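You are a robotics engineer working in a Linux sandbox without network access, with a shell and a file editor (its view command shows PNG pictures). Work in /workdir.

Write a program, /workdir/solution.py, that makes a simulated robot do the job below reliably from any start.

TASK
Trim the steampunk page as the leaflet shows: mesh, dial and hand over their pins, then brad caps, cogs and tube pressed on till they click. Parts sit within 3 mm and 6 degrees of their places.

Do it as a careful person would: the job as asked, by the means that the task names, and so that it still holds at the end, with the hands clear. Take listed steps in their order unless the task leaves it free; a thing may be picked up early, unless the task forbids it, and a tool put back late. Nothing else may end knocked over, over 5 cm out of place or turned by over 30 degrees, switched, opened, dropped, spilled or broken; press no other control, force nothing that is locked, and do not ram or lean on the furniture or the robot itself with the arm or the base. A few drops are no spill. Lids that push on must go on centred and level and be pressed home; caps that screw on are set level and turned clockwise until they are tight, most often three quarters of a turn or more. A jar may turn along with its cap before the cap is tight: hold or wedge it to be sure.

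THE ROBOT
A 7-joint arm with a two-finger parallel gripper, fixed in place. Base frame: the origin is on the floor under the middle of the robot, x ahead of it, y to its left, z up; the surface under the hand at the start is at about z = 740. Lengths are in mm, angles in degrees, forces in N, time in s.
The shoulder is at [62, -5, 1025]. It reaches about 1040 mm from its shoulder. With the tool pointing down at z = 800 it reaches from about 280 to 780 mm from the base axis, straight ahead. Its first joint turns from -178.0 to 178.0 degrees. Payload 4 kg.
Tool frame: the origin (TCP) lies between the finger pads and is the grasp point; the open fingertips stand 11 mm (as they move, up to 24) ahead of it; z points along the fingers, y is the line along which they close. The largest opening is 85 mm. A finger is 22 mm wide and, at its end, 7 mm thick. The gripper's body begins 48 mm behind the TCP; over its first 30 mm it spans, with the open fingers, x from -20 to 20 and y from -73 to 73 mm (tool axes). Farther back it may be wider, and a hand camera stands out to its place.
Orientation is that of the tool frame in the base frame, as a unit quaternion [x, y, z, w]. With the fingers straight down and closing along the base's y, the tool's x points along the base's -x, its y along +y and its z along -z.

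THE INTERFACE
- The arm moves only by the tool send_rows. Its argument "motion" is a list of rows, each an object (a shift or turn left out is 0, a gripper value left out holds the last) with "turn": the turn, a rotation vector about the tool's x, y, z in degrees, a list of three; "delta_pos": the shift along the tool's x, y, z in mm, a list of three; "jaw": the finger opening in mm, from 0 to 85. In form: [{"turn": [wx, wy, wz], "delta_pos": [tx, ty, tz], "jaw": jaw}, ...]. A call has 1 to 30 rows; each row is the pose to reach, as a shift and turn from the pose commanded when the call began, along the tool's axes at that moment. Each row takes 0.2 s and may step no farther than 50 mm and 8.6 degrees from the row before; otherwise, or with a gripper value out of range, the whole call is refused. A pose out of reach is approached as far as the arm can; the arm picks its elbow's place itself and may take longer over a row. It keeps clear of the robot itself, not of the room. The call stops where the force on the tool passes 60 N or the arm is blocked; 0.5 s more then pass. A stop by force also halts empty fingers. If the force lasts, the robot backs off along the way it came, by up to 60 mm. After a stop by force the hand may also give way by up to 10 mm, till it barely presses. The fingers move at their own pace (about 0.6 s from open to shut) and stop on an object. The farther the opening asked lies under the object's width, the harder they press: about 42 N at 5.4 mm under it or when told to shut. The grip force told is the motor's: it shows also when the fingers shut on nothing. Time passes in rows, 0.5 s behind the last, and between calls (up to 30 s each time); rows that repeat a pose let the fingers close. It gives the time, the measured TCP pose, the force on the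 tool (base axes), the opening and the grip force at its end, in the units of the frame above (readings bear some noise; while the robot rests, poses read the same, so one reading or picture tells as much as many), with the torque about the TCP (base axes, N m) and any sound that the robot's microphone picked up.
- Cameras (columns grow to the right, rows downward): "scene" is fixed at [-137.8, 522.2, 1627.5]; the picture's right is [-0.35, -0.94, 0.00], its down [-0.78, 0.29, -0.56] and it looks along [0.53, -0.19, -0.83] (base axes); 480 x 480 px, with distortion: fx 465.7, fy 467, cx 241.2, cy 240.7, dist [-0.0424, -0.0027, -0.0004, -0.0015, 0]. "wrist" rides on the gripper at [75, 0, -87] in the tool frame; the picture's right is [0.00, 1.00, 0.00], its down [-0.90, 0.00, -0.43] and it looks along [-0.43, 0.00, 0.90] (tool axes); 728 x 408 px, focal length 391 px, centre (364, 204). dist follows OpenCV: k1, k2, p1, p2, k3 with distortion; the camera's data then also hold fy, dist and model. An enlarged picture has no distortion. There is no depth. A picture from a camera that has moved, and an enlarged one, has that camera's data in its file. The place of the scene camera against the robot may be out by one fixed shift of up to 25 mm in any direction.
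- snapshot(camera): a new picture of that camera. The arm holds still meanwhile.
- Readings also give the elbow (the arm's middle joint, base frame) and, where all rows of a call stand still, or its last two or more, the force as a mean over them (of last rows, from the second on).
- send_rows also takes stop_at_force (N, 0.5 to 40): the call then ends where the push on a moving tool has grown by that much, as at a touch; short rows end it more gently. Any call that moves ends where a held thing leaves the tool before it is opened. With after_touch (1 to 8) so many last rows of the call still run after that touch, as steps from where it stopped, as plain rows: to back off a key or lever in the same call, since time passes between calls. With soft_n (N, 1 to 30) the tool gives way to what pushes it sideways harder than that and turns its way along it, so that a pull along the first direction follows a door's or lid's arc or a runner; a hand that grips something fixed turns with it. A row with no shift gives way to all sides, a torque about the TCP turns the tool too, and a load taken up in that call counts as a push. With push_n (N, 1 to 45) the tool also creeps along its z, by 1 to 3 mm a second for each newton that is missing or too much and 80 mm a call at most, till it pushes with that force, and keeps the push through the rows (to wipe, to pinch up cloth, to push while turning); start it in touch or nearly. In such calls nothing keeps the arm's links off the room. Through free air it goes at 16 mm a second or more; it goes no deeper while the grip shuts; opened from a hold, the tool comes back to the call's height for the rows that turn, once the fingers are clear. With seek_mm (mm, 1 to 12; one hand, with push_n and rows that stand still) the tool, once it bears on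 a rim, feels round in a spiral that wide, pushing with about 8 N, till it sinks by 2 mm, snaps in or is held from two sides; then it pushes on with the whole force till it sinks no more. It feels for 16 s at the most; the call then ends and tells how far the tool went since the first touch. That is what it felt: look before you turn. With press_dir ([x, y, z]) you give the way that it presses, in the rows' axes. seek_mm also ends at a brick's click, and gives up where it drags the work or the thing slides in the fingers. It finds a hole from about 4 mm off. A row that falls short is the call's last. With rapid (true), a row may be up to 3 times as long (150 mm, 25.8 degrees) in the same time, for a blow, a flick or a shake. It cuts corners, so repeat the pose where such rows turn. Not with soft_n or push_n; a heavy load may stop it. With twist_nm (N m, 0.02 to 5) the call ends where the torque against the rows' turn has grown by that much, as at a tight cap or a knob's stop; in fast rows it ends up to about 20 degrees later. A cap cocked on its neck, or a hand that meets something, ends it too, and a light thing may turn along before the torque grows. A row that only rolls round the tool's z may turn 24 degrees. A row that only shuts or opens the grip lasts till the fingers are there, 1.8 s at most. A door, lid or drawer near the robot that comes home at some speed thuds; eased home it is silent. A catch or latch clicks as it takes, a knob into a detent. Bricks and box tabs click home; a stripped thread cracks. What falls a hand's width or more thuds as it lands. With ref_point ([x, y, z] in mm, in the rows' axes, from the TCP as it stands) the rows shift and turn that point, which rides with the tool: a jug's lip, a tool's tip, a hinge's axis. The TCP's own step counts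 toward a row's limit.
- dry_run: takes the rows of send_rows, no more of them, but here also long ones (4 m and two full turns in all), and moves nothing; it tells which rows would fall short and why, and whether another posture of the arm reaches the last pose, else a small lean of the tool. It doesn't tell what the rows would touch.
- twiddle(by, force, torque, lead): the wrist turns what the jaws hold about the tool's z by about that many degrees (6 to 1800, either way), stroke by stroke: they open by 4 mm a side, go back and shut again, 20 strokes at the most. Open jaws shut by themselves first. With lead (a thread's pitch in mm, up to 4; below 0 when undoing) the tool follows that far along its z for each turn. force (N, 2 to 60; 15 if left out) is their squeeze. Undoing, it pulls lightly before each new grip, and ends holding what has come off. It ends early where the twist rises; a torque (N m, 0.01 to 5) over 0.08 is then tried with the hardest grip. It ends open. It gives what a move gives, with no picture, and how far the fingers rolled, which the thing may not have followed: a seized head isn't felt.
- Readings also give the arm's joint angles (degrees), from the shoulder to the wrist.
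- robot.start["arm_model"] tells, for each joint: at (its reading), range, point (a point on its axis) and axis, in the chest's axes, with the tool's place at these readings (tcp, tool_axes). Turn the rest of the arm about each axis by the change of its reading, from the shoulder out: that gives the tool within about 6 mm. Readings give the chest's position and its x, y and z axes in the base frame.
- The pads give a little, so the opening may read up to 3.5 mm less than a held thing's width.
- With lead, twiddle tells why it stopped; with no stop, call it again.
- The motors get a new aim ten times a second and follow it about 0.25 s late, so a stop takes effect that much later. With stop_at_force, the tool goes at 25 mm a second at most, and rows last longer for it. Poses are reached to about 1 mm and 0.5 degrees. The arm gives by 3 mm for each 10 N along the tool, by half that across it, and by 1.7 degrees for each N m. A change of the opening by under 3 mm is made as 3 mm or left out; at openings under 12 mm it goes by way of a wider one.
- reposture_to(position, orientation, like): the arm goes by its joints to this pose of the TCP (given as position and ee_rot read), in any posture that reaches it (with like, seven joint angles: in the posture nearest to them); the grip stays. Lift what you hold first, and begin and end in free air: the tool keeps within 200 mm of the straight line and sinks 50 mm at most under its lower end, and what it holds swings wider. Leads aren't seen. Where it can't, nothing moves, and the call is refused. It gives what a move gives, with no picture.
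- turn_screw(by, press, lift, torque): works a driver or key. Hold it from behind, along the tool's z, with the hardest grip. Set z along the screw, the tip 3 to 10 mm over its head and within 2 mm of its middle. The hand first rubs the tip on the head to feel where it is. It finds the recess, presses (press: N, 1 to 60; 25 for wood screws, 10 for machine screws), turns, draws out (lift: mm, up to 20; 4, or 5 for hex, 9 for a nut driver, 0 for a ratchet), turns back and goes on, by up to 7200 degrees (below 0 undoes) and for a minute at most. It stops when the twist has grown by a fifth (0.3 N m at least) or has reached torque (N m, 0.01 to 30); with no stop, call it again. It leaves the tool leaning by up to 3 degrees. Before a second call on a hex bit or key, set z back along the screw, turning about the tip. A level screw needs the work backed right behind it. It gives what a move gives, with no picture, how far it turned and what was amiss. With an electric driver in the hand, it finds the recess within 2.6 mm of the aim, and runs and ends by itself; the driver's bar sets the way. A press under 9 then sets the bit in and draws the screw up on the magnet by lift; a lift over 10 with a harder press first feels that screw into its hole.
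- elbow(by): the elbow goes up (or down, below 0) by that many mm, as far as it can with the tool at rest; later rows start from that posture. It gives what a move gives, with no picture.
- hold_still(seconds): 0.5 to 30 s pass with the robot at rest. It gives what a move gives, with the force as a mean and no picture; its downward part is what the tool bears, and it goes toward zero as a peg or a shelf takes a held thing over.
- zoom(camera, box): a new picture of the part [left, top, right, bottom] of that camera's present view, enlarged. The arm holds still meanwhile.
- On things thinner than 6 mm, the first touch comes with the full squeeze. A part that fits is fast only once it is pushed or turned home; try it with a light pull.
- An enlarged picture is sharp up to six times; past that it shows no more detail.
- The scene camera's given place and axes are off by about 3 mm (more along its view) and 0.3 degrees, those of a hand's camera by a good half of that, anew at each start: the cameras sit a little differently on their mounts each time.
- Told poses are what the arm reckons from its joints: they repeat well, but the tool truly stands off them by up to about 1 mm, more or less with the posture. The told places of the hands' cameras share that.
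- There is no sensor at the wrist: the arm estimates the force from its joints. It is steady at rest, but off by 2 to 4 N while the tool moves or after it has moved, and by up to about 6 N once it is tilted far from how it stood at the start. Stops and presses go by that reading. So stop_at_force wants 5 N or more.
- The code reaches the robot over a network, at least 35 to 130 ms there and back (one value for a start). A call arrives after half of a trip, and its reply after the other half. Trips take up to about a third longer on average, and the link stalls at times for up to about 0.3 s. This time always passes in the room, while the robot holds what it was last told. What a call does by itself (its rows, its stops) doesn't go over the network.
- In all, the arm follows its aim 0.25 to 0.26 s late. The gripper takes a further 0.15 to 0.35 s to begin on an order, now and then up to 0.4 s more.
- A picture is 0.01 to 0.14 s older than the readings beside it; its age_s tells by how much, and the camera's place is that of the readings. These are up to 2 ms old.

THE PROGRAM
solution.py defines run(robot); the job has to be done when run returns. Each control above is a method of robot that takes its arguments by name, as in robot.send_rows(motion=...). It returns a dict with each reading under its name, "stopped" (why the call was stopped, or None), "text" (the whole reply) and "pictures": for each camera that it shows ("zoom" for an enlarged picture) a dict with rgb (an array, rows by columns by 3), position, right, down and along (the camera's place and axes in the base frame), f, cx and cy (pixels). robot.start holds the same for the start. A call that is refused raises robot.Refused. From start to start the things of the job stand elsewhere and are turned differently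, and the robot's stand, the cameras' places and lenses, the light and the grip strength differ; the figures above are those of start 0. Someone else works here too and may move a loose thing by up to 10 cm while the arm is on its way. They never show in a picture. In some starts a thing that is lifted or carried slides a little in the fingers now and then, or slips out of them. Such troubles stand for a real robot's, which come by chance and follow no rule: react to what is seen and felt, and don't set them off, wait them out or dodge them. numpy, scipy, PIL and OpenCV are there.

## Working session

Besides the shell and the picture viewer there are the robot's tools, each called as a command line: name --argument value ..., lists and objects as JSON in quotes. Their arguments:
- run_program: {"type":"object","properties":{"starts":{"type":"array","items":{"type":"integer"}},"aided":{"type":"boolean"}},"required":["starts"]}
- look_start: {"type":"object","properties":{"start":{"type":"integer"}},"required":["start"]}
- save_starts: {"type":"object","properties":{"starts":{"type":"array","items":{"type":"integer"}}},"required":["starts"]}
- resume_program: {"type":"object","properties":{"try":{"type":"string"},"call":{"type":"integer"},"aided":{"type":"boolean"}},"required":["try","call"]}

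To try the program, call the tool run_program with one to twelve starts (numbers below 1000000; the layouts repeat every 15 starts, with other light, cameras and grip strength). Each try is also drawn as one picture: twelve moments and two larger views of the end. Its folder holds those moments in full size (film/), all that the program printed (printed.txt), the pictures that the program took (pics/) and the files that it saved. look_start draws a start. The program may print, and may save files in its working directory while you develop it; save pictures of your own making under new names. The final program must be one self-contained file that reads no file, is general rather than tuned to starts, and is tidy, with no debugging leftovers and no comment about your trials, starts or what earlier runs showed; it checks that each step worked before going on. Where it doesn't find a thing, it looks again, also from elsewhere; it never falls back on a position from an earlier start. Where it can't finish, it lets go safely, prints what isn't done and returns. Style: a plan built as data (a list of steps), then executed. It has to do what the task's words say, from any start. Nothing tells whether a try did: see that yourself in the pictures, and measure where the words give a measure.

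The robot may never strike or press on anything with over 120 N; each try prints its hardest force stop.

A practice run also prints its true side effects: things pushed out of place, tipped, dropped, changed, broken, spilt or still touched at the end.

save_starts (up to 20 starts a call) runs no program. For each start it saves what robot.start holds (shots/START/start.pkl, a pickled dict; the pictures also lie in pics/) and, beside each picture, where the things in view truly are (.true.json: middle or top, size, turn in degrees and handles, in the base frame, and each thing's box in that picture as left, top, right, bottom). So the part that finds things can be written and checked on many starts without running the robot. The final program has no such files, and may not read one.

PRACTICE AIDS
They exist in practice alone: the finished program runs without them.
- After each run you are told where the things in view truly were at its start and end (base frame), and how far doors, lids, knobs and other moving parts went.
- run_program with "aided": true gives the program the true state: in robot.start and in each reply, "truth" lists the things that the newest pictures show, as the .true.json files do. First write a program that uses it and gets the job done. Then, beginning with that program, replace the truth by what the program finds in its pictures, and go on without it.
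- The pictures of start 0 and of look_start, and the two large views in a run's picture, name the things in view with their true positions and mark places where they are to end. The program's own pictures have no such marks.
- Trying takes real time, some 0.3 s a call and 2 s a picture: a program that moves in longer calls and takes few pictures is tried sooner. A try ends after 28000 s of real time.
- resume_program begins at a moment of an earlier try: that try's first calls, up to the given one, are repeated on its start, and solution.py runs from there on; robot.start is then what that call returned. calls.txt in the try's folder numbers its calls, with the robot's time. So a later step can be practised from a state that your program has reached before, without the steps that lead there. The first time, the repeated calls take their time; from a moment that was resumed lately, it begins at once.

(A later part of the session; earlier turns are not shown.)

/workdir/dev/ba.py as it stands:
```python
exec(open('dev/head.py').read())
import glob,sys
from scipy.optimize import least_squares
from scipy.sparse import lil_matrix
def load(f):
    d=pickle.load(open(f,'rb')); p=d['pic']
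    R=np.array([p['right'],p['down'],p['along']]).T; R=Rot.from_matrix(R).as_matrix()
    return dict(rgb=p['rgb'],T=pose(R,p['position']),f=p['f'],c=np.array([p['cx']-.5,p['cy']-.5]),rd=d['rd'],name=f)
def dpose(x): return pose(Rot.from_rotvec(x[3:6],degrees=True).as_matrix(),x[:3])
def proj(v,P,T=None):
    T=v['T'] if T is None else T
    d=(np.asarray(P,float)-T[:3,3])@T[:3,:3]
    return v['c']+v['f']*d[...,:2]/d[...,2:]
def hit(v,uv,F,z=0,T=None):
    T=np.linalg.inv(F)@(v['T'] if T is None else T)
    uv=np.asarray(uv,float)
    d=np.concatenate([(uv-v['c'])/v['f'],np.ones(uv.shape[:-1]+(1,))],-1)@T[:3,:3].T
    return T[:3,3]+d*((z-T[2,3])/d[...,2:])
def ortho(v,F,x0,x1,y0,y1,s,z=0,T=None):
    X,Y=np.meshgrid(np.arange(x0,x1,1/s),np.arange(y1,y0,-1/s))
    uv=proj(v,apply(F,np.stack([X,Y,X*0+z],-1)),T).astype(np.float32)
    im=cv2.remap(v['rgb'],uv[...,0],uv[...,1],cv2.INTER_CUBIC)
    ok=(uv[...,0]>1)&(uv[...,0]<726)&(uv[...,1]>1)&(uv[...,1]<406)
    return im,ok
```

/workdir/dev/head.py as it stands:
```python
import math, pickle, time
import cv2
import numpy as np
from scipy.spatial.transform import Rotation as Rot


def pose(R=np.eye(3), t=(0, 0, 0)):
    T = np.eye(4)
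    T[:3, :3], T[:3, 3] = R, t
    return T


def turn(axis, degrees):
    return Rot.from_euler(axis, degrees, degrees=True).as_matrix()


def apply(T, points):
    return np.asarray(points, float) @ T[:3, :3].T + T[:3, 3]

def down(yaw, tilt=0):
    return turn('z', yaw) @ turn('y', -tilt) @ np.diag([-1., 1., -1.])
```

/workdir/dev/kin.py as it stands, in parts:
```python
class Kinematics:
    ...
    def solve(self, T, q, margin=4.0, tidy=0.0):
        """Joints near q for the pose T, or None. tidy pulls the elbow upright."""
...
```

View /workdir/pics/page_ortho.png

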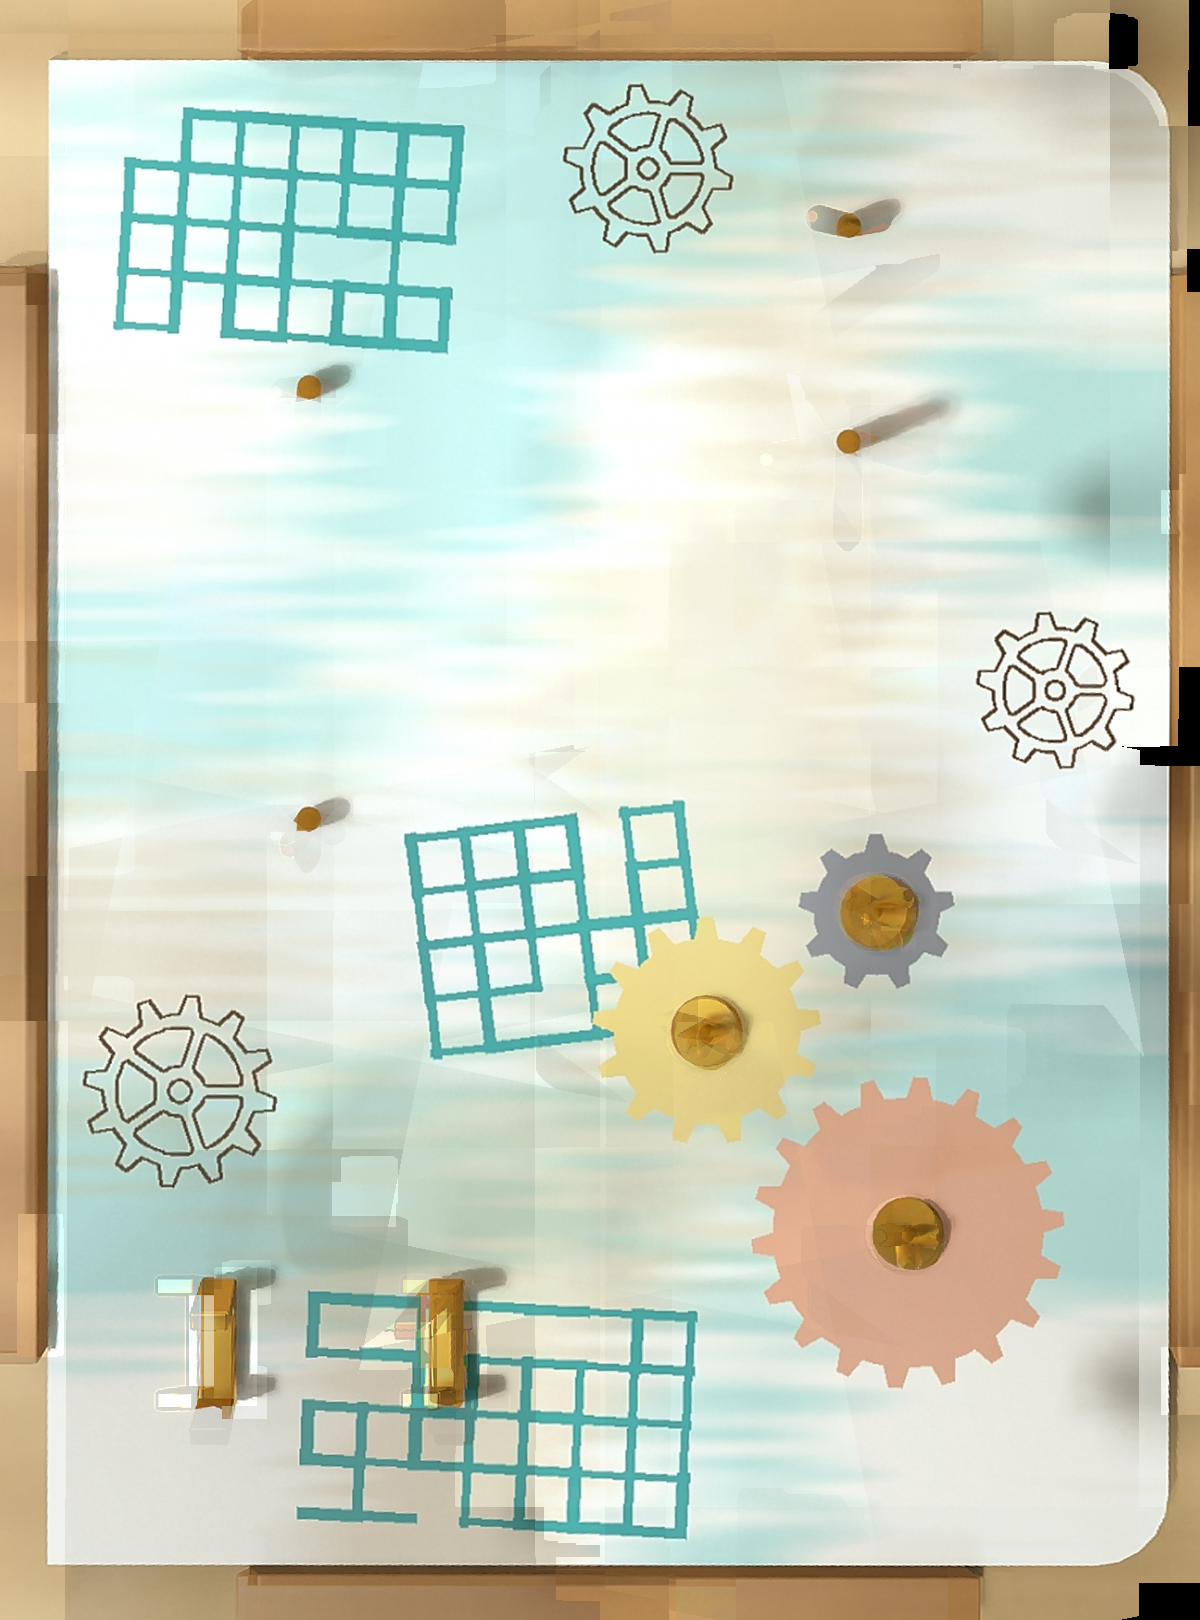

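```bash
cd /workdir; cat > /tmp/t.py <<'EOF'
exec(open('dev/ba.py').read())
from scipy.ndimage import map_coordinates
from scipy.optimize import minimize
np.set_printoptions(suppress=True,precision=2,linewidth=150)
im=cv2.imread('pics/page_ortho.png')[...,::-1].astype(float)
# px->mm : x=u/6-100, y=135-v/6
def samp(I,P): return map_coordinates(I,[(135-P[...,1])*6,(P[...,0]+100)*6],order=1)
B=cv2.GaussianBlur(im[...,2],(0,0),1)
for nm,xs,ys in [('left',None,(-124,-95)),('left',None,(95,124)),('right',None,(-110,-95)),('right',None,(95,110))]:
    y=np.arange(*ys,0.5); x0=-92 if nm=='left' else 95
    x=x0+np.arange(-1.5,1.5,0.02); pr=samp(B,np.stack(np.broadcast_arrays(x[:,None],y[None]),-1)).mean(1)
    g=abs(np.gradient(pr)); print(nm,ys,(x*g**3).sum()/(g**3).sum())
for nm,xs in [('top',(-90,-62)),('top',(65,80)),('bot',(-90,-62)),('bot',(65,80))]:
    x=np.arange(*xs,0.5); y0=125 if nm=='top' else -125.7
    y=y0+np.arange(-1.5,1.5,0.02); pr=samp(B,np.stack(np.broadcast_arrays(x[None],y[:,None]),-1)).mean(1)
    g=abs(np.gradient(pr)); print(nm,xs,(y*g**3).sum()/(g**3).sum())
teal=np.clip((im[...,1]-im[...,0]-40)/50,0,1)*(im[...,0]<150); teal=cv2.GaussianBlur(teal,(0,0),3)
def grid(x,nx,ny):
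    a=np.radians(x[2]);R=np.array([[np.cos(a),-np.sin(a)],[np.sin(a),np.cos(a)]]);p=x[3]
    P=[(p*(i-nx/2),p*(t-ny/2)) for i in range(nx+1) for t in np.arange(0,ny,.05) if .2<t%1<.8]+[(p*(t-nx/2),p*(j-ny/2)) for j in range(ny+1) for t in np.arange(0,nx,.05) if .2<t%1<.8]
    return np.array(P)@R.T+x[:2]
for x0,nx,ny in [([290/6-100,135-228/6,-4,9],6,4),([557/6-100,135-928/6,7,9],5,4),([497/6-100,135-1414/6,-3,9],7,4)]:
    s=minimize(lambda x:-samp(teal,grid(x,nx,ny)).mean(),x0,method='Powell'); print(s.x,s.fun)
def cog(n,R,r,a,b,ph):
    P=[]
    for k in range(n):
        c=np.radians(ph+360*k/n); s=2*np.pi/n
        P+=[(r,c-b*s),(R,c-a*s),(R,c+a*s),(r,c+b*s)]
    P=np.array(P);P=np.c_[P[:,0]*np.cos(P[:,1]),P[:,0]*np.sin(P[:,1])]
    t=np.linspace(.1,.9,6)[:,None,None]
    return (P*(1-t)+np.roll(P,-1,0)*t).reshape(-1,2)
G=np.sqrt(sum(cv2.Sobel(cv2.GaussianBlur(im[...,c],(0,0),1.5),-1,1,0)**2+cv2.Sobel(cv2.GaussianBlur(im[...,c],(0,0),1.5),-1,0,1)**2 for c in range(3)))
for n,c,R,ph in [(18,(908,1232),26,5),(13,(707,1029),19,90),(9,(877,912),13,90)]:
    s=minimize(lambda x:-samp(G,cog(n,*x[2:])+x[:2]).mean(),[c[0]/6-100,135-c[1]/6,R,R-3.3,.13,.25,ph],method='Nelder-Mead',options=dict(maxiter=4000,initial_simplex=np.array([c[0]/6-100,135-c[1]/6,R,R-3.3,.13,.25,ph])+np.vstack([np.zeros(7),np.diag([.3,.3,.3,.3,.02,.02,1])]))); print(n,s.x,s.fun)
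D=cv2.GaussianBlur(255-im[...,1],(0,0),2)
for n,c,R,ph in [(10,(648,168),14,97),(10,(1055,690),13,97),(12,(180,1090),16,82)]:
    x0=np.array([c[0]/6-100,135-c[1]/6,R,R-2.6,.13,.25,ph])
    s=minimize(lambda x:-samp(D,cog(n,*x[2:])+x[:2]).mean(),x0,method='Nelder-Mead',options=dict(maxiter=4000,initial_simplex=x0+np.vstack([np.zeros(7),np.diag([.3,.3,.3,.3,.02,.02,1])]))); print(n,s.x,s.fun)
EOF
python3 /tmp/t.py
```

```text
left (-124, -95) -92.1774570200677
left (95, 124) -91.95781696928262
right (-110, -95) 94.70928623607367
right (95, 110) 94.86333603817945
top (-90, -62) 125.05973066816577
top (65, 80) 124.9130309422787
bot (-90, -62) -125.7255976741962
bot (65, 80) -125.85826721853944
[-51.98  96.99  -3.95   9.  ] -0.7800696382495899
[ -7.13 -19.92   6.91   8.99] -0.6167488123919824
[ -17.17 -100.79   -3.03    8.99] -0.48868527865699724
18 [ 51.25 -70.36  26.    22.58   0.12   0.27   5.14] -158.03635136855027
13 [ 17.7  -36.78  19.    15.61   0.13   0.26  90.29] -121.42628164906218
9 [ 46.01 -17.04  13.04  10.52   0.12   0.26  90.33] -223.72384456112485
10 [  7.96 107.    13.95  11.28   0.11   0.26  98.67] -113.75857643630776
10 [75.81 20.01 12.95 10.48  0.12  0.26 98.63] -111.60927352690422
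12 [-70.1  -46.8   15.94  12.8    0.11   0.27  82.31] -117.7540507491996
```

```bash
cd /workdir; cat > dev/vis.py <<'EOF'
def nudge(x):
    """The pose for a shift (mm) and a rotation vector (degrees)."""
    return pose(Rot.from_rotvec(x[3:6], degrees=True).as_matrix(), x[:3])


def offset(A, B):
    """Shift and rotation vector from pose A to pose B, in A's axes."""
    D = np.linalg.inv(A) @ B
    return np.r_[D[:3, 3], Rot.from_matrix(D[:3, :3]).as_rotvec(degrees=True)]


def unit(v):
    return v / (np.linalg.norm(v, axis=-1, keepdims=True) + 1e-12)


def polar(radius, degrees):
    a = np.radians(degrees)
    return np.stack([radius * np.cos(a), radius * np.sin(a)], -1)


def circle(radius, centre=(0, 0)):
    return polar(radius, np.arange(0, 360, 5.0)) + centre


def box(width, depth, centre=(0, 0), corner=0.0):
    out = []
    for k, sign in enumerate([(1, 1), (-1, 1), (-1, -1), (1, -1)]):
        arc = polar(corner, 90 * k + np.linspace(0, 90, 5 if corner else 1))
        out.append(arc + np.array(sign) * (width / 2 - corner, depth / 2 - corner))
    return np.vstack(out) + centre


def gear(teeth, tip, root, phase=0.26):
    at = (np.arange(teeth)[:, None] + phase + np.array([-.26, -.12, .12, .26, .5])) * 360 / teeth
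    return polar(np.array([root, tip, tip, root, root]), at).reshape(-1, 2)


def windows(spokes, inner, outer, width, phase=0.0):
    out = []
    for k in range(spokes):
        arcs = []
        for r in (outer, inner):
            gap = np.degrees(np.arcsin(width / 2 / r))
            arcs.append(polar(r, phase + k * 360 / spokes + np.linspace(gap, 360 / spokes - gap, 9)))
        out.append(np.vstack([arcs[0], arcs[1][::-1]]))
    return out


class Shape:
    """A rigid thing as the edges that a camera may see and the space that it fills."""
    CELL = 0.25

    def __init__(self, step):
        self.step = step
        self.points, self.tangents = np.zeros((0, 3)), np.zeros((0, 3))
        self.barrels, self.slabs, self.cells = [], [], None

    def line(self, outline, z, closed=True):
        p = np.vstack([outline, outline[:1]]) if closed else np.asarray(outline, float)
        run = np.r_[0, np.cumsum(np.linalg.norm(np.diff(p, axis=0), axis=1))]
        n = max(1, round(run[-1] / self.step))
        s = (np.arange(n) + .5) * run[-1] / n
        before, here, after = (np.c_[np.interp(s + d, run, p[:, 0]), np.interp(s + d, run, p[:, 1]), np.full(n, z)]
                               for d in (-.25, 0, .25))
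        straight = np.linalg.norm(after - before, axis=1) > 0.48
        self.points = np.vstack([self.points, here[straight]])
        self.tangents = np.vstack([self.tangents, unit(after - before)[straight]])
        return self

    def plate(self, outlines, z0, z1):
        """A flat piece: its outer outline, then those of its holes."""
        for o in outlines:
            self.line(o, z0).line(o, z1)
        self.slabs.append((outlines, z0, z1))
        return self

    def lathe(self, profile, rings=(), bore=0.0, centre=(0, 0)):
        """A round piece from (radius, height) pairs; rings are the pairs that show as edges."""
        for (r0, z0), (r1, z1) in zip(profile, profile[1:]):
            if r0 == r1:
                self.barrels.append((np.array(centre, float), r0, z0, z1))
            cuts = np.linspace(0, 1, 2 if r0 == r1 else 6)
            for a, b in zip(cuts, cuts[1:]):
                rim = circle(min(r0 + (r1 - r0) * a, r0 + (r1 - r0) * b), centre)
                self.slabs.append(([rim] + ([circle(bore, centre)] if bore else []), z0 + (z1 - z0) * a, z0 + (z1 - z0) * b))
        for r, z in rings:
            self.line(circle(r, centre), z)
        return self

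    def fill(self):
        corners = np.vstack([np.c_[o[0], np.full(len(o[0]), z)] for o, z0, z1 in self.slabs for z in (z0, z1)])
        self.low, self.high = corners.min(0), corners.max(0)
        self.origin = self.low - 2 * self.CELL
        nx, ny, nz = np.ceil((self.high - self.origin) / self.CELL).astype(int) + 3
        self.cells = np.zeros((nz, ny, nx), bool)
        heights = self.origin[2] + np.arange(nz) * self.CELL
        for outlines, z0, z1 in self.slabs:
            mask = np.zeros((ny, nx), np.uint8)
            cv2.fillPoly(mask, [np.round((o - self.origin[:2]) / self.CELL * 16).astype(np.int32) for o in outlines], 1, shift=4)
            self.cells[(heights >= z0 - 1e-6) & (heights <= z1 + 1e-6)] |= mask > 0
        self.cells = ndimage.binary_erosion(self.cells)
        return self

    def inside(self, p):
        i = np.clip(np.round((p - self.origin) / self.CELL).astype(int), 0, np.array(self.cells.shape[::-1]) - 1)
        return self.cells[i[..., 2], i[..., 1], i[..., 0]]

    def edges(self, eye, every=1):
        """Edge points and their directions that show from the eye, all in the thing's frame."""
        points, tangents = [self.points], [self.tangents]
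        for centre, r, z0, z1 in self.barrels:
            d = eye[:2] - centre
            if np.hypot(*d) > 3 * r and z1 - z0 > self.step:
                z = np.arange(z0 + self.step / 2, z1, self.step)
                for side in (-1, 1):
                    xy = centre + polar(r, np.degrees(math.atan2(d[1], d[0]) + side * math.acos(r / np.hypot(*d))))
                    points.append(np.c_[np.tile(xy, (len(z), 1)), z])
                    tangents.append(np.tile([0., 0, 1], (len(z), 1)))
        points, tangents = np.vstack(points)[::every], np.vstack(tangents)[::every]
        if self.cells is not None:
            seen = ~self.inside(points[:, None] + unit(eye - points)[:, None] * SIGHT[:, None]).any(1)
            points, tangents = points[seen], tangents[seen]
        return points, tangents


SIGHT = np.r_[0.4:3:0.4, 3:20:1.0]


class View:
    """A picture and the pose of its camera."""

    def __init__(self, pic, mount=np.eye(4)):
        self.rgb = np.ascontiguousarray(pic['rgb'])
        self.told = pose(Rot.from_matrix(np.array([pic['right'], pic['down'], pic['along']]).T).as_matrix(), pic['position'])
        self.T = self.told @ mount
        self.f = np.array([pic['f'], pic.get('fy', pic['f'])], float)
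        self.c = np.array([pic['cx'], pic['cy']], float) - 0.5
        self.size = np.array(self.rgb.shape[1::-1])
        if np.any(pic.get('dist', 0)):
            K = np.array([[self.f[0], 0, self.c[0]], [0, self.f[1], self.c[1]], [0, 0, 1]])
            self.rgb = cv2.undistort(self.rgb, K, np.array(pic['dist'], float))
        self.blocked = np.zeros(self.rgb.shape[:2], np.uint8)
        self.blurs = {}

    def project(self, points, T=None):
        T = self.T if T is None else T
        d = (np.asarray(points, float) - T[:3, 3]) @ T[:3, :3]
        return self.c + self.f * d[..., :2] / np.maximum(d[..., 2:], 1)

    def cast(self, uv, z):
        """Where the pixels' rays meet the level z."""
        uv = np.asarray(uv, float)
        d = np.concatenate([(uv - self.c) / self.f, np.ones(uv.shape[:-1] + (1,))], -1) @ self.T[:3, :3].T
        return self.T[:3, 3] + d * (z - self.T[2, 3]) / np.minimum(d[..., 2:], -1e-3)

    def scale(self, point):
        """Pixels per mm at the point."""
        return self.f[0] / max(1, (point - self.T[:3, 3]) @ self.T[:3, 2])

    def shows(self, uv, margin=2):
        i = np.clip(np.round(uv).astype(int), 0, self.size - 1)
        return ((uv > margin) & (uv < self.size - 1 - margin)).all(-1) & (self.blocked[i[..., 1], i[..., 0]] == 0)

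    def smooth(self, sigma):
        if sigma not in self.blurs:
            self.blurs[sigma] = cv2.GaussianBlur(self.rgb.astype(np.float32), (0, 0), sigma)
        return self.blurs[sigma]

    def sample(self, uv, sigma=1.0):
        flat = np.asarray(uv, np.float32).reshape(len(uv), -1, 2)
        return cv2.remap(self.smooth(sigma), flat, None, cv2.INTER_LINEAR, borderMode=cv2.BORDER_REPLICATE).reshape(np.shape(uv)[:-1] + (3,))

    def outline(self, shape, T, every=1):
        """The shape's edge points in view at pose T: in its frame, as pixels, and their normals."""
        points, tangents = shape.edges(apply(np.linalg.inv(T), self.T[:3, 3]), every)
        uv = self.project(apply(T, points))
        along = unit(self.project(apply(T, points + 0.1 * tangents)) - uv)
        ok = self.shows(uv)
        return points[ok], uv[ok], along[ok, ::-1] * (1, -1)

    def match(self, shape, T, reach):
        """For the shape's edge points the picture's edges within reach (pixels) and their weights."""
        points, uv, normal = self.outline(shape, T)
        if not len(points):
            return points, uv, normal, np.zeros(0)
        step = max(0.5, reach / 10)
        s = np.arange(-round(reach / step) - 2, round(reach / step) + 3) * step
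        side = normal[:, ::-1] * (1, -1)
        line = uv[:, None] + s[:, None] * normal[:, None]
        sigma = 0.8 if reach < 6 else 1.5
        left, mid, right = (self.sample(line + k * sigma * side[:, None], sigma) for k in (-1, 0, 1))
        across = np.linalg.norm((left + mid + right)[:, 2:] - (left + mid + right)[:, :-2], axis=-1) / (6 * step)
        along = np.linalg.norm(right - left, axis=-1)[:, 1:-1] / (2 * sigma)
        g, s = across[:, 1:-1], s[2:-2]
        peak = (g >= across[:, :-2]) & (g > across[:, 2:]) & (along[:, 1:-1] < 0.7 * g)
        strength = g / (g + 4.0)
        k = np.argmax(peak * strength * np.exp(-0.7 * (s / reach) ** 2), 1)
        n = np.arange(len(k))
        a, b, c = across[n, k], across[n, k + 1], across[n, k + 2]
        shift = s[k] + step * np.clip(0.5 * (a - c) / np.minimum(a - 2 * b + c, -1e-6), -1, 1)
        return points, uv + shift[:, None] * normal, normal, peak[n, k] * strength[n, k] ** 2


def fit(shape, views, T, reach=3.0, prior=None, spread=None):
    """The pose near T at which the shape's edges lie on those in the views. reach is how far off
    T may be (mm); spread says how far (mm, degrees, in the thing's axes) it may differ from prior."""
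    prior = T if prior is None else prior
    stiff = 1 / np.array((20, 20, 20, 40, 40, 40) if spread is None else spread, float)
    for mm in [r for r in (6, 4, 2.5, 1.6, 1.0, 0.6) if r <= reach] + [0.4, 0.25]:
        found = []
        for v in views:
            px = max(1.5, mm * v.scale(T[:3, 3]))
            found.append((v, px) + v.match(shape, T, px))
        for _ in range(3):
            H, b = np.diag(stiff ** 2), -stiff ** 2 * offset(prior, T)
            for v, px, points, target, normal, weight in found:
                if not len(points):
                    continue
                C = np.linalg.inv(v.T) @ T
                d = apply(C, points)
                miss = ((v.c + v.f * d[:, :2] / d[:, 2:] - target) * normal).sum(1)
                pull = normal * v.f / d[:, 2:]
                g = np.c_[pull, -(pull * d[:, :2]).sum(1) / d[:, 2]] @ C[:3, :3]
                J = np.c_[g, np.radians(np.cross(points, g))]
                w = weight / (1 + (miss / (0.35 * px)) ** 2) ** 2 / (0.7 * px) ** 2
                H, b = H + J.T @ (J * w[:, None]), b - J.T @ (w * miss)
            T = T @ nudge(np.linalg.solve(H, b))
    return T


def agreement(shape, views, T):
    """The share of the shape's edges, 0 to 1, that the views show where the pose T puts them."""
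    total = count = 0
    for v in views:
        px = max(1.2, 0.25 * v.scale(T[:3, 3]))
        points, target, normal, weight = v.match(shape, T, px)
        total, count = total + np.minimum(1, 2 * weight).sum(), count + len(points)
    return total / max(count, 0.15 * len(shape.points))
EOF
cat > dev/models.py <<'EOF'
def page_shape():
    s = Shape(1.5).line(box(187, 251), 0)
    for centre, angle, nx, ny in (((-53.5, 97.45), -4, 6, 4), ((-8.5, -19.5), 7, 5, 4), ((-18.5, -100.5), -3, 7, 4)):
        for i in range(nx):
            for j in range(ny):
                s.line(box(7.4, 7.4, (9 * i - 4.5 * (nx - 1), 9 * j - 4.5 * (ny - 1))) @ turn('z', angle)[:2, :2].T + centre, 0)
        s.line(box(9 * nx + 1.6, 9 * ny + 1.6) @ turn('z', angle)[:2, :2].T + centre, 0)
    for centre, teeth, tip, root in (((50, -70), 18, 26, 22.6), ((16.4, -36.4), 13, 19, 15.6), ((44.7, -16.6), 9, 13, 10.5)):
        s.line(gear(teeth, tip, root) + centre, 0)
    for centre, teeth, tip, root in (((6.5, 107.5), 10, 14, 11.3), ((74.5, 20.5), 10, 13, 10.5), ((-71.5, -46.5), 12, 16, 12.8)):
        s.line(gear(teeth, tip, root, -0.26) + centre, 0)
    return s
EOF
sed -i 's/^from scipy.spatial/from scipy import ndimage\nfrom scipy.optimize import least_squares\nfrom scipy.spatial/' dev/head.py
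cat > dev/lib.py <<'EOF'
for f in ('head','vis','models'): exec(open(f'/workdir/dev/{f}.py').read())
import glob,sys,os,json
np.set_printoptions(suppress=True,precision=2,linewidth=170)
def loadv(f,mount=np.eye(4)):
    d=pickle.load(open(f,'rb')); v=View(d['pic'],mount); v.rd=d['rd']; v.truth=d.get('truth'); v.name=f
    return v
def overlay(v,items,k=2,crop=None):
    im=cv2.resize(v.rgb,None,fx=k,fy=k,interpolation=cv2.INTER_CUBIC)
    for (s,T),col in zip(items,[(0,255,0),(0,0,255),(255,0,255)]*20):
        p,uv,n=v.outline(s,T)
        for u,m in zip((uv+.5)*k-.5,n):
            t=m[::-1]*(1,-1)*1.5
            cv2.line(im,tuple(np.round((u-t)*16).astype(int)),tuple(np.round((u+t)*16).astype(int)),col,1,cv2.LINE_AA,4)
    if crop is not None:
        c=((v.project(crop[0])+.5)*k).astype(int); h=crop[1]
        im=cv2.copyMakeBorder(im,2000,2000,2000,2000,0)[np.clip(c[1],-500,2000)+2000-h:,np.clip(c[0],-500,2500)+2000-h:][:2*h,:2*h].copy()
    return im
def mont(ims,cols,out,scale=1):
    ims=list(ims)
    while len(ims)%cols: ims.append(ims[0]*0)
    m=np.vstack([np.hstack(ims[i:i+cols]) for i in range(0,len(ims),cols)])
    if scale!=1: m=cv2.resize(m,None,fx=scale,fy=scale,interpolation=cv2.INTER_AREA if scale<1 else cv2.INTER_CUBIC)
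    cv2.imwrite('/workdir/pics/'+out,m[...,::-1])
def calib(views,T,PAGE):
    found=[]
    for v in views:
        Tv=fit(PAGE,[v],T,4,spread=(5,5,3,.5,.5,2))
        p,t,n,w=v.match(PAGE,Tv,2); k=w>.3
        found.append((v,p[k],t[k],n[k]))
    def res(x):
        r=[x[:6]/(2,2,2,.2,.2,.2),x[9:11]/.05,x[12:]/.15]
        for i,(v,p,t,n) in enumerate(found):
            r.append(((v.project(apply(T@nudge(x[6:12]),p)+x[12+3*i:15+3*i],v.told@nudge(x[:6]))-t)*n).sum(1)/1.)
        return np.concatenate(r)
    s=least_squares(res,np.zeros(12+3*len(views)),loss='soft_l1')
    return s.x[:6],T@nudge(s.x[6:12]),s.x[12:].reshape(-1,3),np.median(abs(s.fun))
EOF
cat > /tmp/t.py <<'EOF'
exec(open('dev/lib.py').read())
PAGE=page_shape(); print(len(PAGE.points))
V=[loadv(f'runs/005_start3/pg{k}.pkl') for k in range(18)]
t=time.time()
m,T,d,r=calib(V,pose(turn('z',-45),[378,414,755]),PAGE); print(m,offset(pose(turn('z',-45)),T),T[:3,3],r,time.time()-t); print(d.T)
V2=[loadv(f'runs/004_start10/{n}{k}.pkl') for n in ('pclip','pcog','pmesh') for k in range(4)]
m2,T2,d,r=calib(V2,pose(turn('z',-90),[460,175,755]),PAGE); print(m2,offset(pose(turn('z',-90)),T2),T2[:3,3],r); print(d.T)
for v in V: v.T=v.told@nudge(m)
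print([round(agreement(PAGE,[v],fit(PAGE,[v],T,1)),2) for v in V])
pickle.dump(dict(s3=(m,T),s10=(m2,T2)),open('dev/cal.pkl','wb'))
EOF
python3 /tmp/t.py
```

```text
2903
[ 1.33 -0.85 -0.53 -0.02  0.04  0.11] [-24.17 559.57 754.32  -0.13  -0.11  -0.09] [378.58 412.77 754.32] 0.45723129224377546 3.608976125717163
[[ 0.2  -1.66  0.22 -0.05 -0.09  0.2  -0.07  0.09 -0.    0.09  0.6  -0.08  0.23 -0.78  0.   -0.09 -0.02 -0.31]
 [-0.1   1.91 -0.12  0.11 -0.18 -0.07  0.03 -0.21  0.14  0.18  1.84 -0.12 -0.16  1.19 -0.04  0.28 -0.09 -0.2 ]
 [-0.32  1.68 -0.16 -0.44 -0.26 -0.55 -0.05 -0.23  0.19  0.04  0.89 -0.02  0.29  0.02  0.41  0.35  0.12 -0.24]]
[-0.45 -1.79  1.05  0.01  0.05  0.03] [-175.08  460.12  753.28    0.01   -0.06    0.06] [460.12 175.08 753.28] 0.4106415626762029
[[-1.47  0.06 -0.06  0.02  0.08  0.07  0.15 -0.11  0.03 -0.15 -0.06  0.2 ]
 [ 0.09 -0.03  0.37 -0.01 -0.07  0.13 -0.02 -0.04 -0.14 -0.06 -0.04  0.04]
 [-0.16  0.36  0.07 -0.13  0.07 -0.38 -0.09  0.11  0.01 -0.12  0.04  0.17]]
[np.float32(0.76), np.float32(0.74), np.float32(0.85), np.float32(0.85), np.float32(0.81), np.float32(0.79), np.float32(0.68), np.float32(0.8), np.float32(0.8), np.float32(0.79), np.float32(0.75), np.float32(0.77), np.float32(0.89), np.float32(0.77), np.float32(0.77), np.float32(0.49), np.float32(0.58), np.float32(0.71)]
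```

```bash
cd /workdir; python3 - <<'EOF'
s=open('dev/vis.py').read()
s=s.replace("""        self.points, self.tangents = np.zeros((0, 3)), np.zeros((0, 3))
""","""        self.marks = np.zeros((0, 7))
""")
s=s.replace("""    def line(self, outline, z, closed=True):
""","""    def line(self, outline, z, shade=0, closed=True):
        \"\"\"An edge at the height z; shade is 1 where its inside is darker, -1 where lighter.\"\"\"
""")
s=s.replace("""        self.points = np.vstack([self.points, here[straight]])
        self.tangents = np.vstack([self.tangents, unit(after - before)[straight]])
""","""        self.marks = np.vstack([self.marks, np.c_[here, unit(after - before), np.full(n, shade)][straight]])
""")
a=s.index('    def edges(self'); b=s.index('SIGHT = ')
s=s[:a]+'''    def edges(self, eye, every=1):
        """The edge marks (point, direction, shade) that show from the eye, in the thing's frame."""
        marks = [self.marks]
        for centre, r, z0, z1 in self.barrels:
            d = eye[:2] - centre
            if np.hypot(*d) > 3 * r:
                for side in (-1, 1):
                    x, y = centre + polar(r, np.degrees(math.atan2(d[1], d[0]) + side * math.acos(r / np.hypot(*d))))
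                    marks += [[x, y, z, 0, 0, 1, 0] for z in np.arange(z0 + self.step / 2, z1, self.step)]
        marks = np.vstack(marks)[::every]
        if self.cells is not None:
            marks = marks[~self.inside(marks[:, None, :3] + unit(eye - marks[:, :3])[:, None] * SIGHT[:, None]).any(1)]
        return marks


'''+s[b:]
a=s.index('    def outline(self'); b=s.index('        if not len(points):\n            return points, uv')
s=s[:a]+'''    def outline(self, shape, T, every=1):
        """The shape's edge marks in view at the pose T, their pixels and their normals."""
        marks = shape.edges(apply(np.linalg.inv(T), self.T[:3, 3]), every)
        uv = self.project(apply(T, marks[:, :3]))
        along = unit(self.project(apply(T, marks[:, :3] + 0.1 * marks[:, 3:6])) - uv)
        ok = self.shows(uv)
        return marks[ok], uv[ok], along[ok, ::-1] * (1, -1)

    def match(self, shape, T, reach):
        """For the shape's edge points the picture's edges within reach (pixels) and their weights."""
        marks, uv, normal = self.outline(shape, T)
        points = marks[:, :3]
'''+s[b:]
s=s.replace("""        across = np.linalg.norm((left + mid + right)[:, 2:] - (left + mid + right)[:, :-2], axis=-1) / (6 * step)
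""","""        slope = ((left + mid + right)[:, 2:] - (left + mid + right)[:, :-2]) / (6 * step)
        across = np.linalg.norm(slope, axis=-1)
""")
s=s.replace("""        strength = g / (g + 4.0)
""","""        peak &= slope[:, 1:-1].sum(-1) * marks[:, 6:] <= 0
        strength = g / (g + 4.0)
""")
s=s.replace("len(shape.points)","len(shape.marks)")
open('dev/vis.py','w').write(s)
EOF
cat > dev/models.py <<'EOF'
def spin(outline, degrees, centre=(0, 0)):
    return outline @ turn('z', degrees)[:2, :2].T + centre


def page_shape():
    s = Shape(1.5).line(box(187, 251), 0, -1)
    for centre, angle, nx, ny in (((-53.5, 97.45), -4, 6, 4), ((-8.5, -19.5), 7, 5, 4), ((-18.5, -100.5), -3, 7, 4)):
        s.line(spin(box(9 * nx + 1.6, 9 * ny + 1.6), angle, centre), 0, 1)
        for i in range(nx):
            for j in range(ny):
                s.line(spin(box(7.4, 7.4, (9 * i - 4.5 * (nx - 1), 9 * j - 4.5 * (ny - 1))), angle, centre), 0, -1)
    for centre, teeth, tip, root in (((50, -70), 18, 26, 22.6), ((16.4, -36.4), 13, 19, 15.6), ((44.7, -16.6), 9, 13, 10.5)):
        s.line(gear(teeth, tip, root) + centre, 0, 1)
    for centre, teeth, tip, root in (((6.5, 107.5), 10, 14, 11.3), ((74.5, 20.5), 10, 13, 10.5), ((-71.5, -46.5), 12, 16, 12.8)):
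        for side in (-1, 1):
            s.line(gear(teeth, tip + 0.3 * side, root + 0.3 * side, -0.26, 0.3 * side) + centre, 0, side)
    return s


def knob(s, z0, top):
    return s.lathe([(7, z0), (7, top - 2.6), (4, top - .6), (0, top)], [(7, z0), (7, top - 4.5), (7, top - 2.6)])


def cog_shape(teeth, tip, root, spokes=0, inner=0, outer=0, width=0, phase=0, thick=3):
    s = Shape(0.8).plate([gear(teeth, tip, root)] + windows(spokes, inner, outer, width, phase), 0, thick)
    return knob(s, thick, 14).fill()


def cap_shape():
    return knob(Shape(0.6), 0, 12).fill()


def hand_shape(tip=24, neck=16, barb=3.5, w0=2, w1=1.2, thick=2, r=6, bore=2.5, top=8):
    s = Shape(0.6).plate([np.array([(5, -w0), (neck, -w1), (neck, -barb), (tip, 0), (neck, barb), (neck, w1), (5, w0)])], 0, thick)
    return s.lathe([(r, 0), (r, top - .5), (r - .5, top)], [(r, 0), (r, top - .5), (bore, top)], bore).fill()


def dial_shape(r=27.5, face=24.5, ring=23, tick=14.5, bow=6, bowz=(2, 6), top=8, facez=7.9):
    s = Shape(1.0).lathe([(r, 0), (r, top - 1), (r - 1, top)], [(r, 0), (r, top - 1)], 2.5)
    s.line(circle(face), facez, -1).line(circle(2.5), facez, 1)
    s.line(circle(ring + .2), facez, 1).line(circle(ring - .2), facez, -1)
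    for k in range(12):
        s.line(spin(box(ring - tick, 1.3, ((ring + tick) / 2, 0)), 30 * k), facez, 1)
    s.plate([circle(bow, (0, 36)), circle(2.6, (0, 36))], *bowz).plate([box(4, 4, (0, 28.8))], *bowz)
    return s.fill()


def mesh_shape(hole=6.4, thick=2.4, wx=47.6, wy=83.6, corner=1.2):
    holes = [box(hole, hole, (9 * i, 9 * j), corner) for i in range(-2, 3) for j in range(-4, 5)]
    return Shape(2.0).plate([box(wx, wy)] + holes, 0, thick).fill()


def tube_shape(r=7, body=6.6, end=21.5, half=29):
    profile = [(r - 1, -half), (r, 1 - half), (r, -end), (body, -end), (body, end), (r, end), (r, half - 1), (r - 1, half)]
    return Shape(0.8).lathe(profile, [(r, 1 - half), (r, -end), (r, end), (r, half - 1), (r - 1, -half), (r - 1, half)]).fill()
EOF
python3 - <<'EOF'
s=open('/workdir/dev/vis.py').read()
s=s.replace("""def gear(teeth, tip, root, phase=0.26):
    at = (np.arange(teeth)[:, None] + phase + np.array([-.26, -.12, .12, .26, .5])) * 360 / teeth
""","""def gear(teeth, tip, root, phase=0.26, wider=0.0):
    at = (np.arange(teeth)[:, None] + phase + np.array([-.26, -.12, .12, .26, .5])) * 360 / teeth
    at += np.degrees(wider / tip) * np.array([-1, -1, 1, 1, 0])
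""")
open('/workdir/dev/vis.py','w').write(s)
EOF
cat > /tmp/t.py <<'EOF'
exec(open('dev/lib.py').read())
PAGE=page_shape()
V=[loadv(f'runs/005_start3/pg{k}.pkl') for k in range(18)]
m,T,d,r=calib(V,pose(turn('z',-45),[378,414,755]),PAGE); print(m,offset(pose(turn('z',-45)),T),T[:3,3],r); print(d.T)
V2=[loadv(f'runs/004_start10/{n}{k}.pkl') for n in ('pclip','pcog','pmesh') for k in range(4)]
m2,T2,d,r=calib(V2,pose(turn('z',-90),[460,175,755]),PAGE); print(m2,offset(pose(turn('z',-90)),T2),T2[:3,3],r); print(d.T)
pickle.dump(dict(s3=(m,T),s10=(m2,T2)),open('dev/cal.pkl','wb'))
L=lambda n,ks:[loadv(f'runs/004_start10/{n}{k}.pkl',nudge(m2)) for k in ks]
out=[]
for n,ks,s,p,yaw in [('lcog',(1,2),cog_shape(18,26,22.6,6,8.5,19,3.2),(431,460,749),2),('mcog',(1,2),cog_shape(13,19,15.6,5,8.5,12.8,2.6),(359,477,749),-54),('scog',(0,1),cog_shape(9,13,10.5),(362,389,749),-179)]:
    v=L(n,ks); T=pose(turn('z',yaw),p)
    T=fit(s,v,T,1.6,spread=(2,2,2,.2,.2,2)); print(n,T[:3,3],Rot.from_matrix(T[:3,:3]).as_euler('xyz',degrees=True),agreement(s,v,T))
    out+=[overlay(x,[(s,T)],2,(T[:3,3],400)) for x in v]
mont(out,2,'m0.png')
EOF
python3 /tmp/t.py
```

```text
[ 1.67 -0.91 -0.54 -0.   -0.04  0.04] [-24.07 559.59 754.15  -0.06  -0.07  -0.06] [378.67 412.71 754.15] 0.38713856861916357
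[[ 0.13 -0.06  0.21 -0.11 -0.25  0.21 -0.15 -0.01 -0.08  0.06  0.07 -0.01  0.16  0.17  0.   -0.08 -0.02 -0.35]
 [-0.12 -0.27 -0.03  0.04  0.01  0.02 -0.03 -0.02  0.1   0.13  0.06 -0.03 -0.16  0.18  0.03  0.29 -0.03 -0.13]
 [-0.14 -0.02 -0.04 -0.2  -0.02 -0.28  0.03 -0.04  0.03  0.06  0.33  0.02  0.11  0.2   0.11 -0.01 -0.01 -0.08]]
[-0.31 -1.84  1.15  0.02  0.01  0.01] [-175.13  460.13  753.24   -0.     -0.1     0.05] [460.13 175.13 753.24] 0.37326695477442823
[[ 0.04  0.   -0.06  0.01  0.04  0.05  0.14 -0.11 -0.06 -0.21 -0.03  0.19]
 [-0.01  0.11  0.3   0.11 -0.1  -0.   -0.06 -0.06 -0.08 -0.01 -0.05  0.03]
 [-0.02  0.04  0.03  0.11 -0.01 -0.4  -0.16  0.01  0.06 -0.07  0.01  0.12]]
lcog [431.18 460.14 749.12] [-0.02 -0.07  2.2 ] 0.4553715
mcog [359.01 477.08 748.91] [  0.07   0.01 -53.7 ] 0.46392706
scog [362.12 389.26 748.32] [  -0.02    0.04 -177.74] 0.5870388
```

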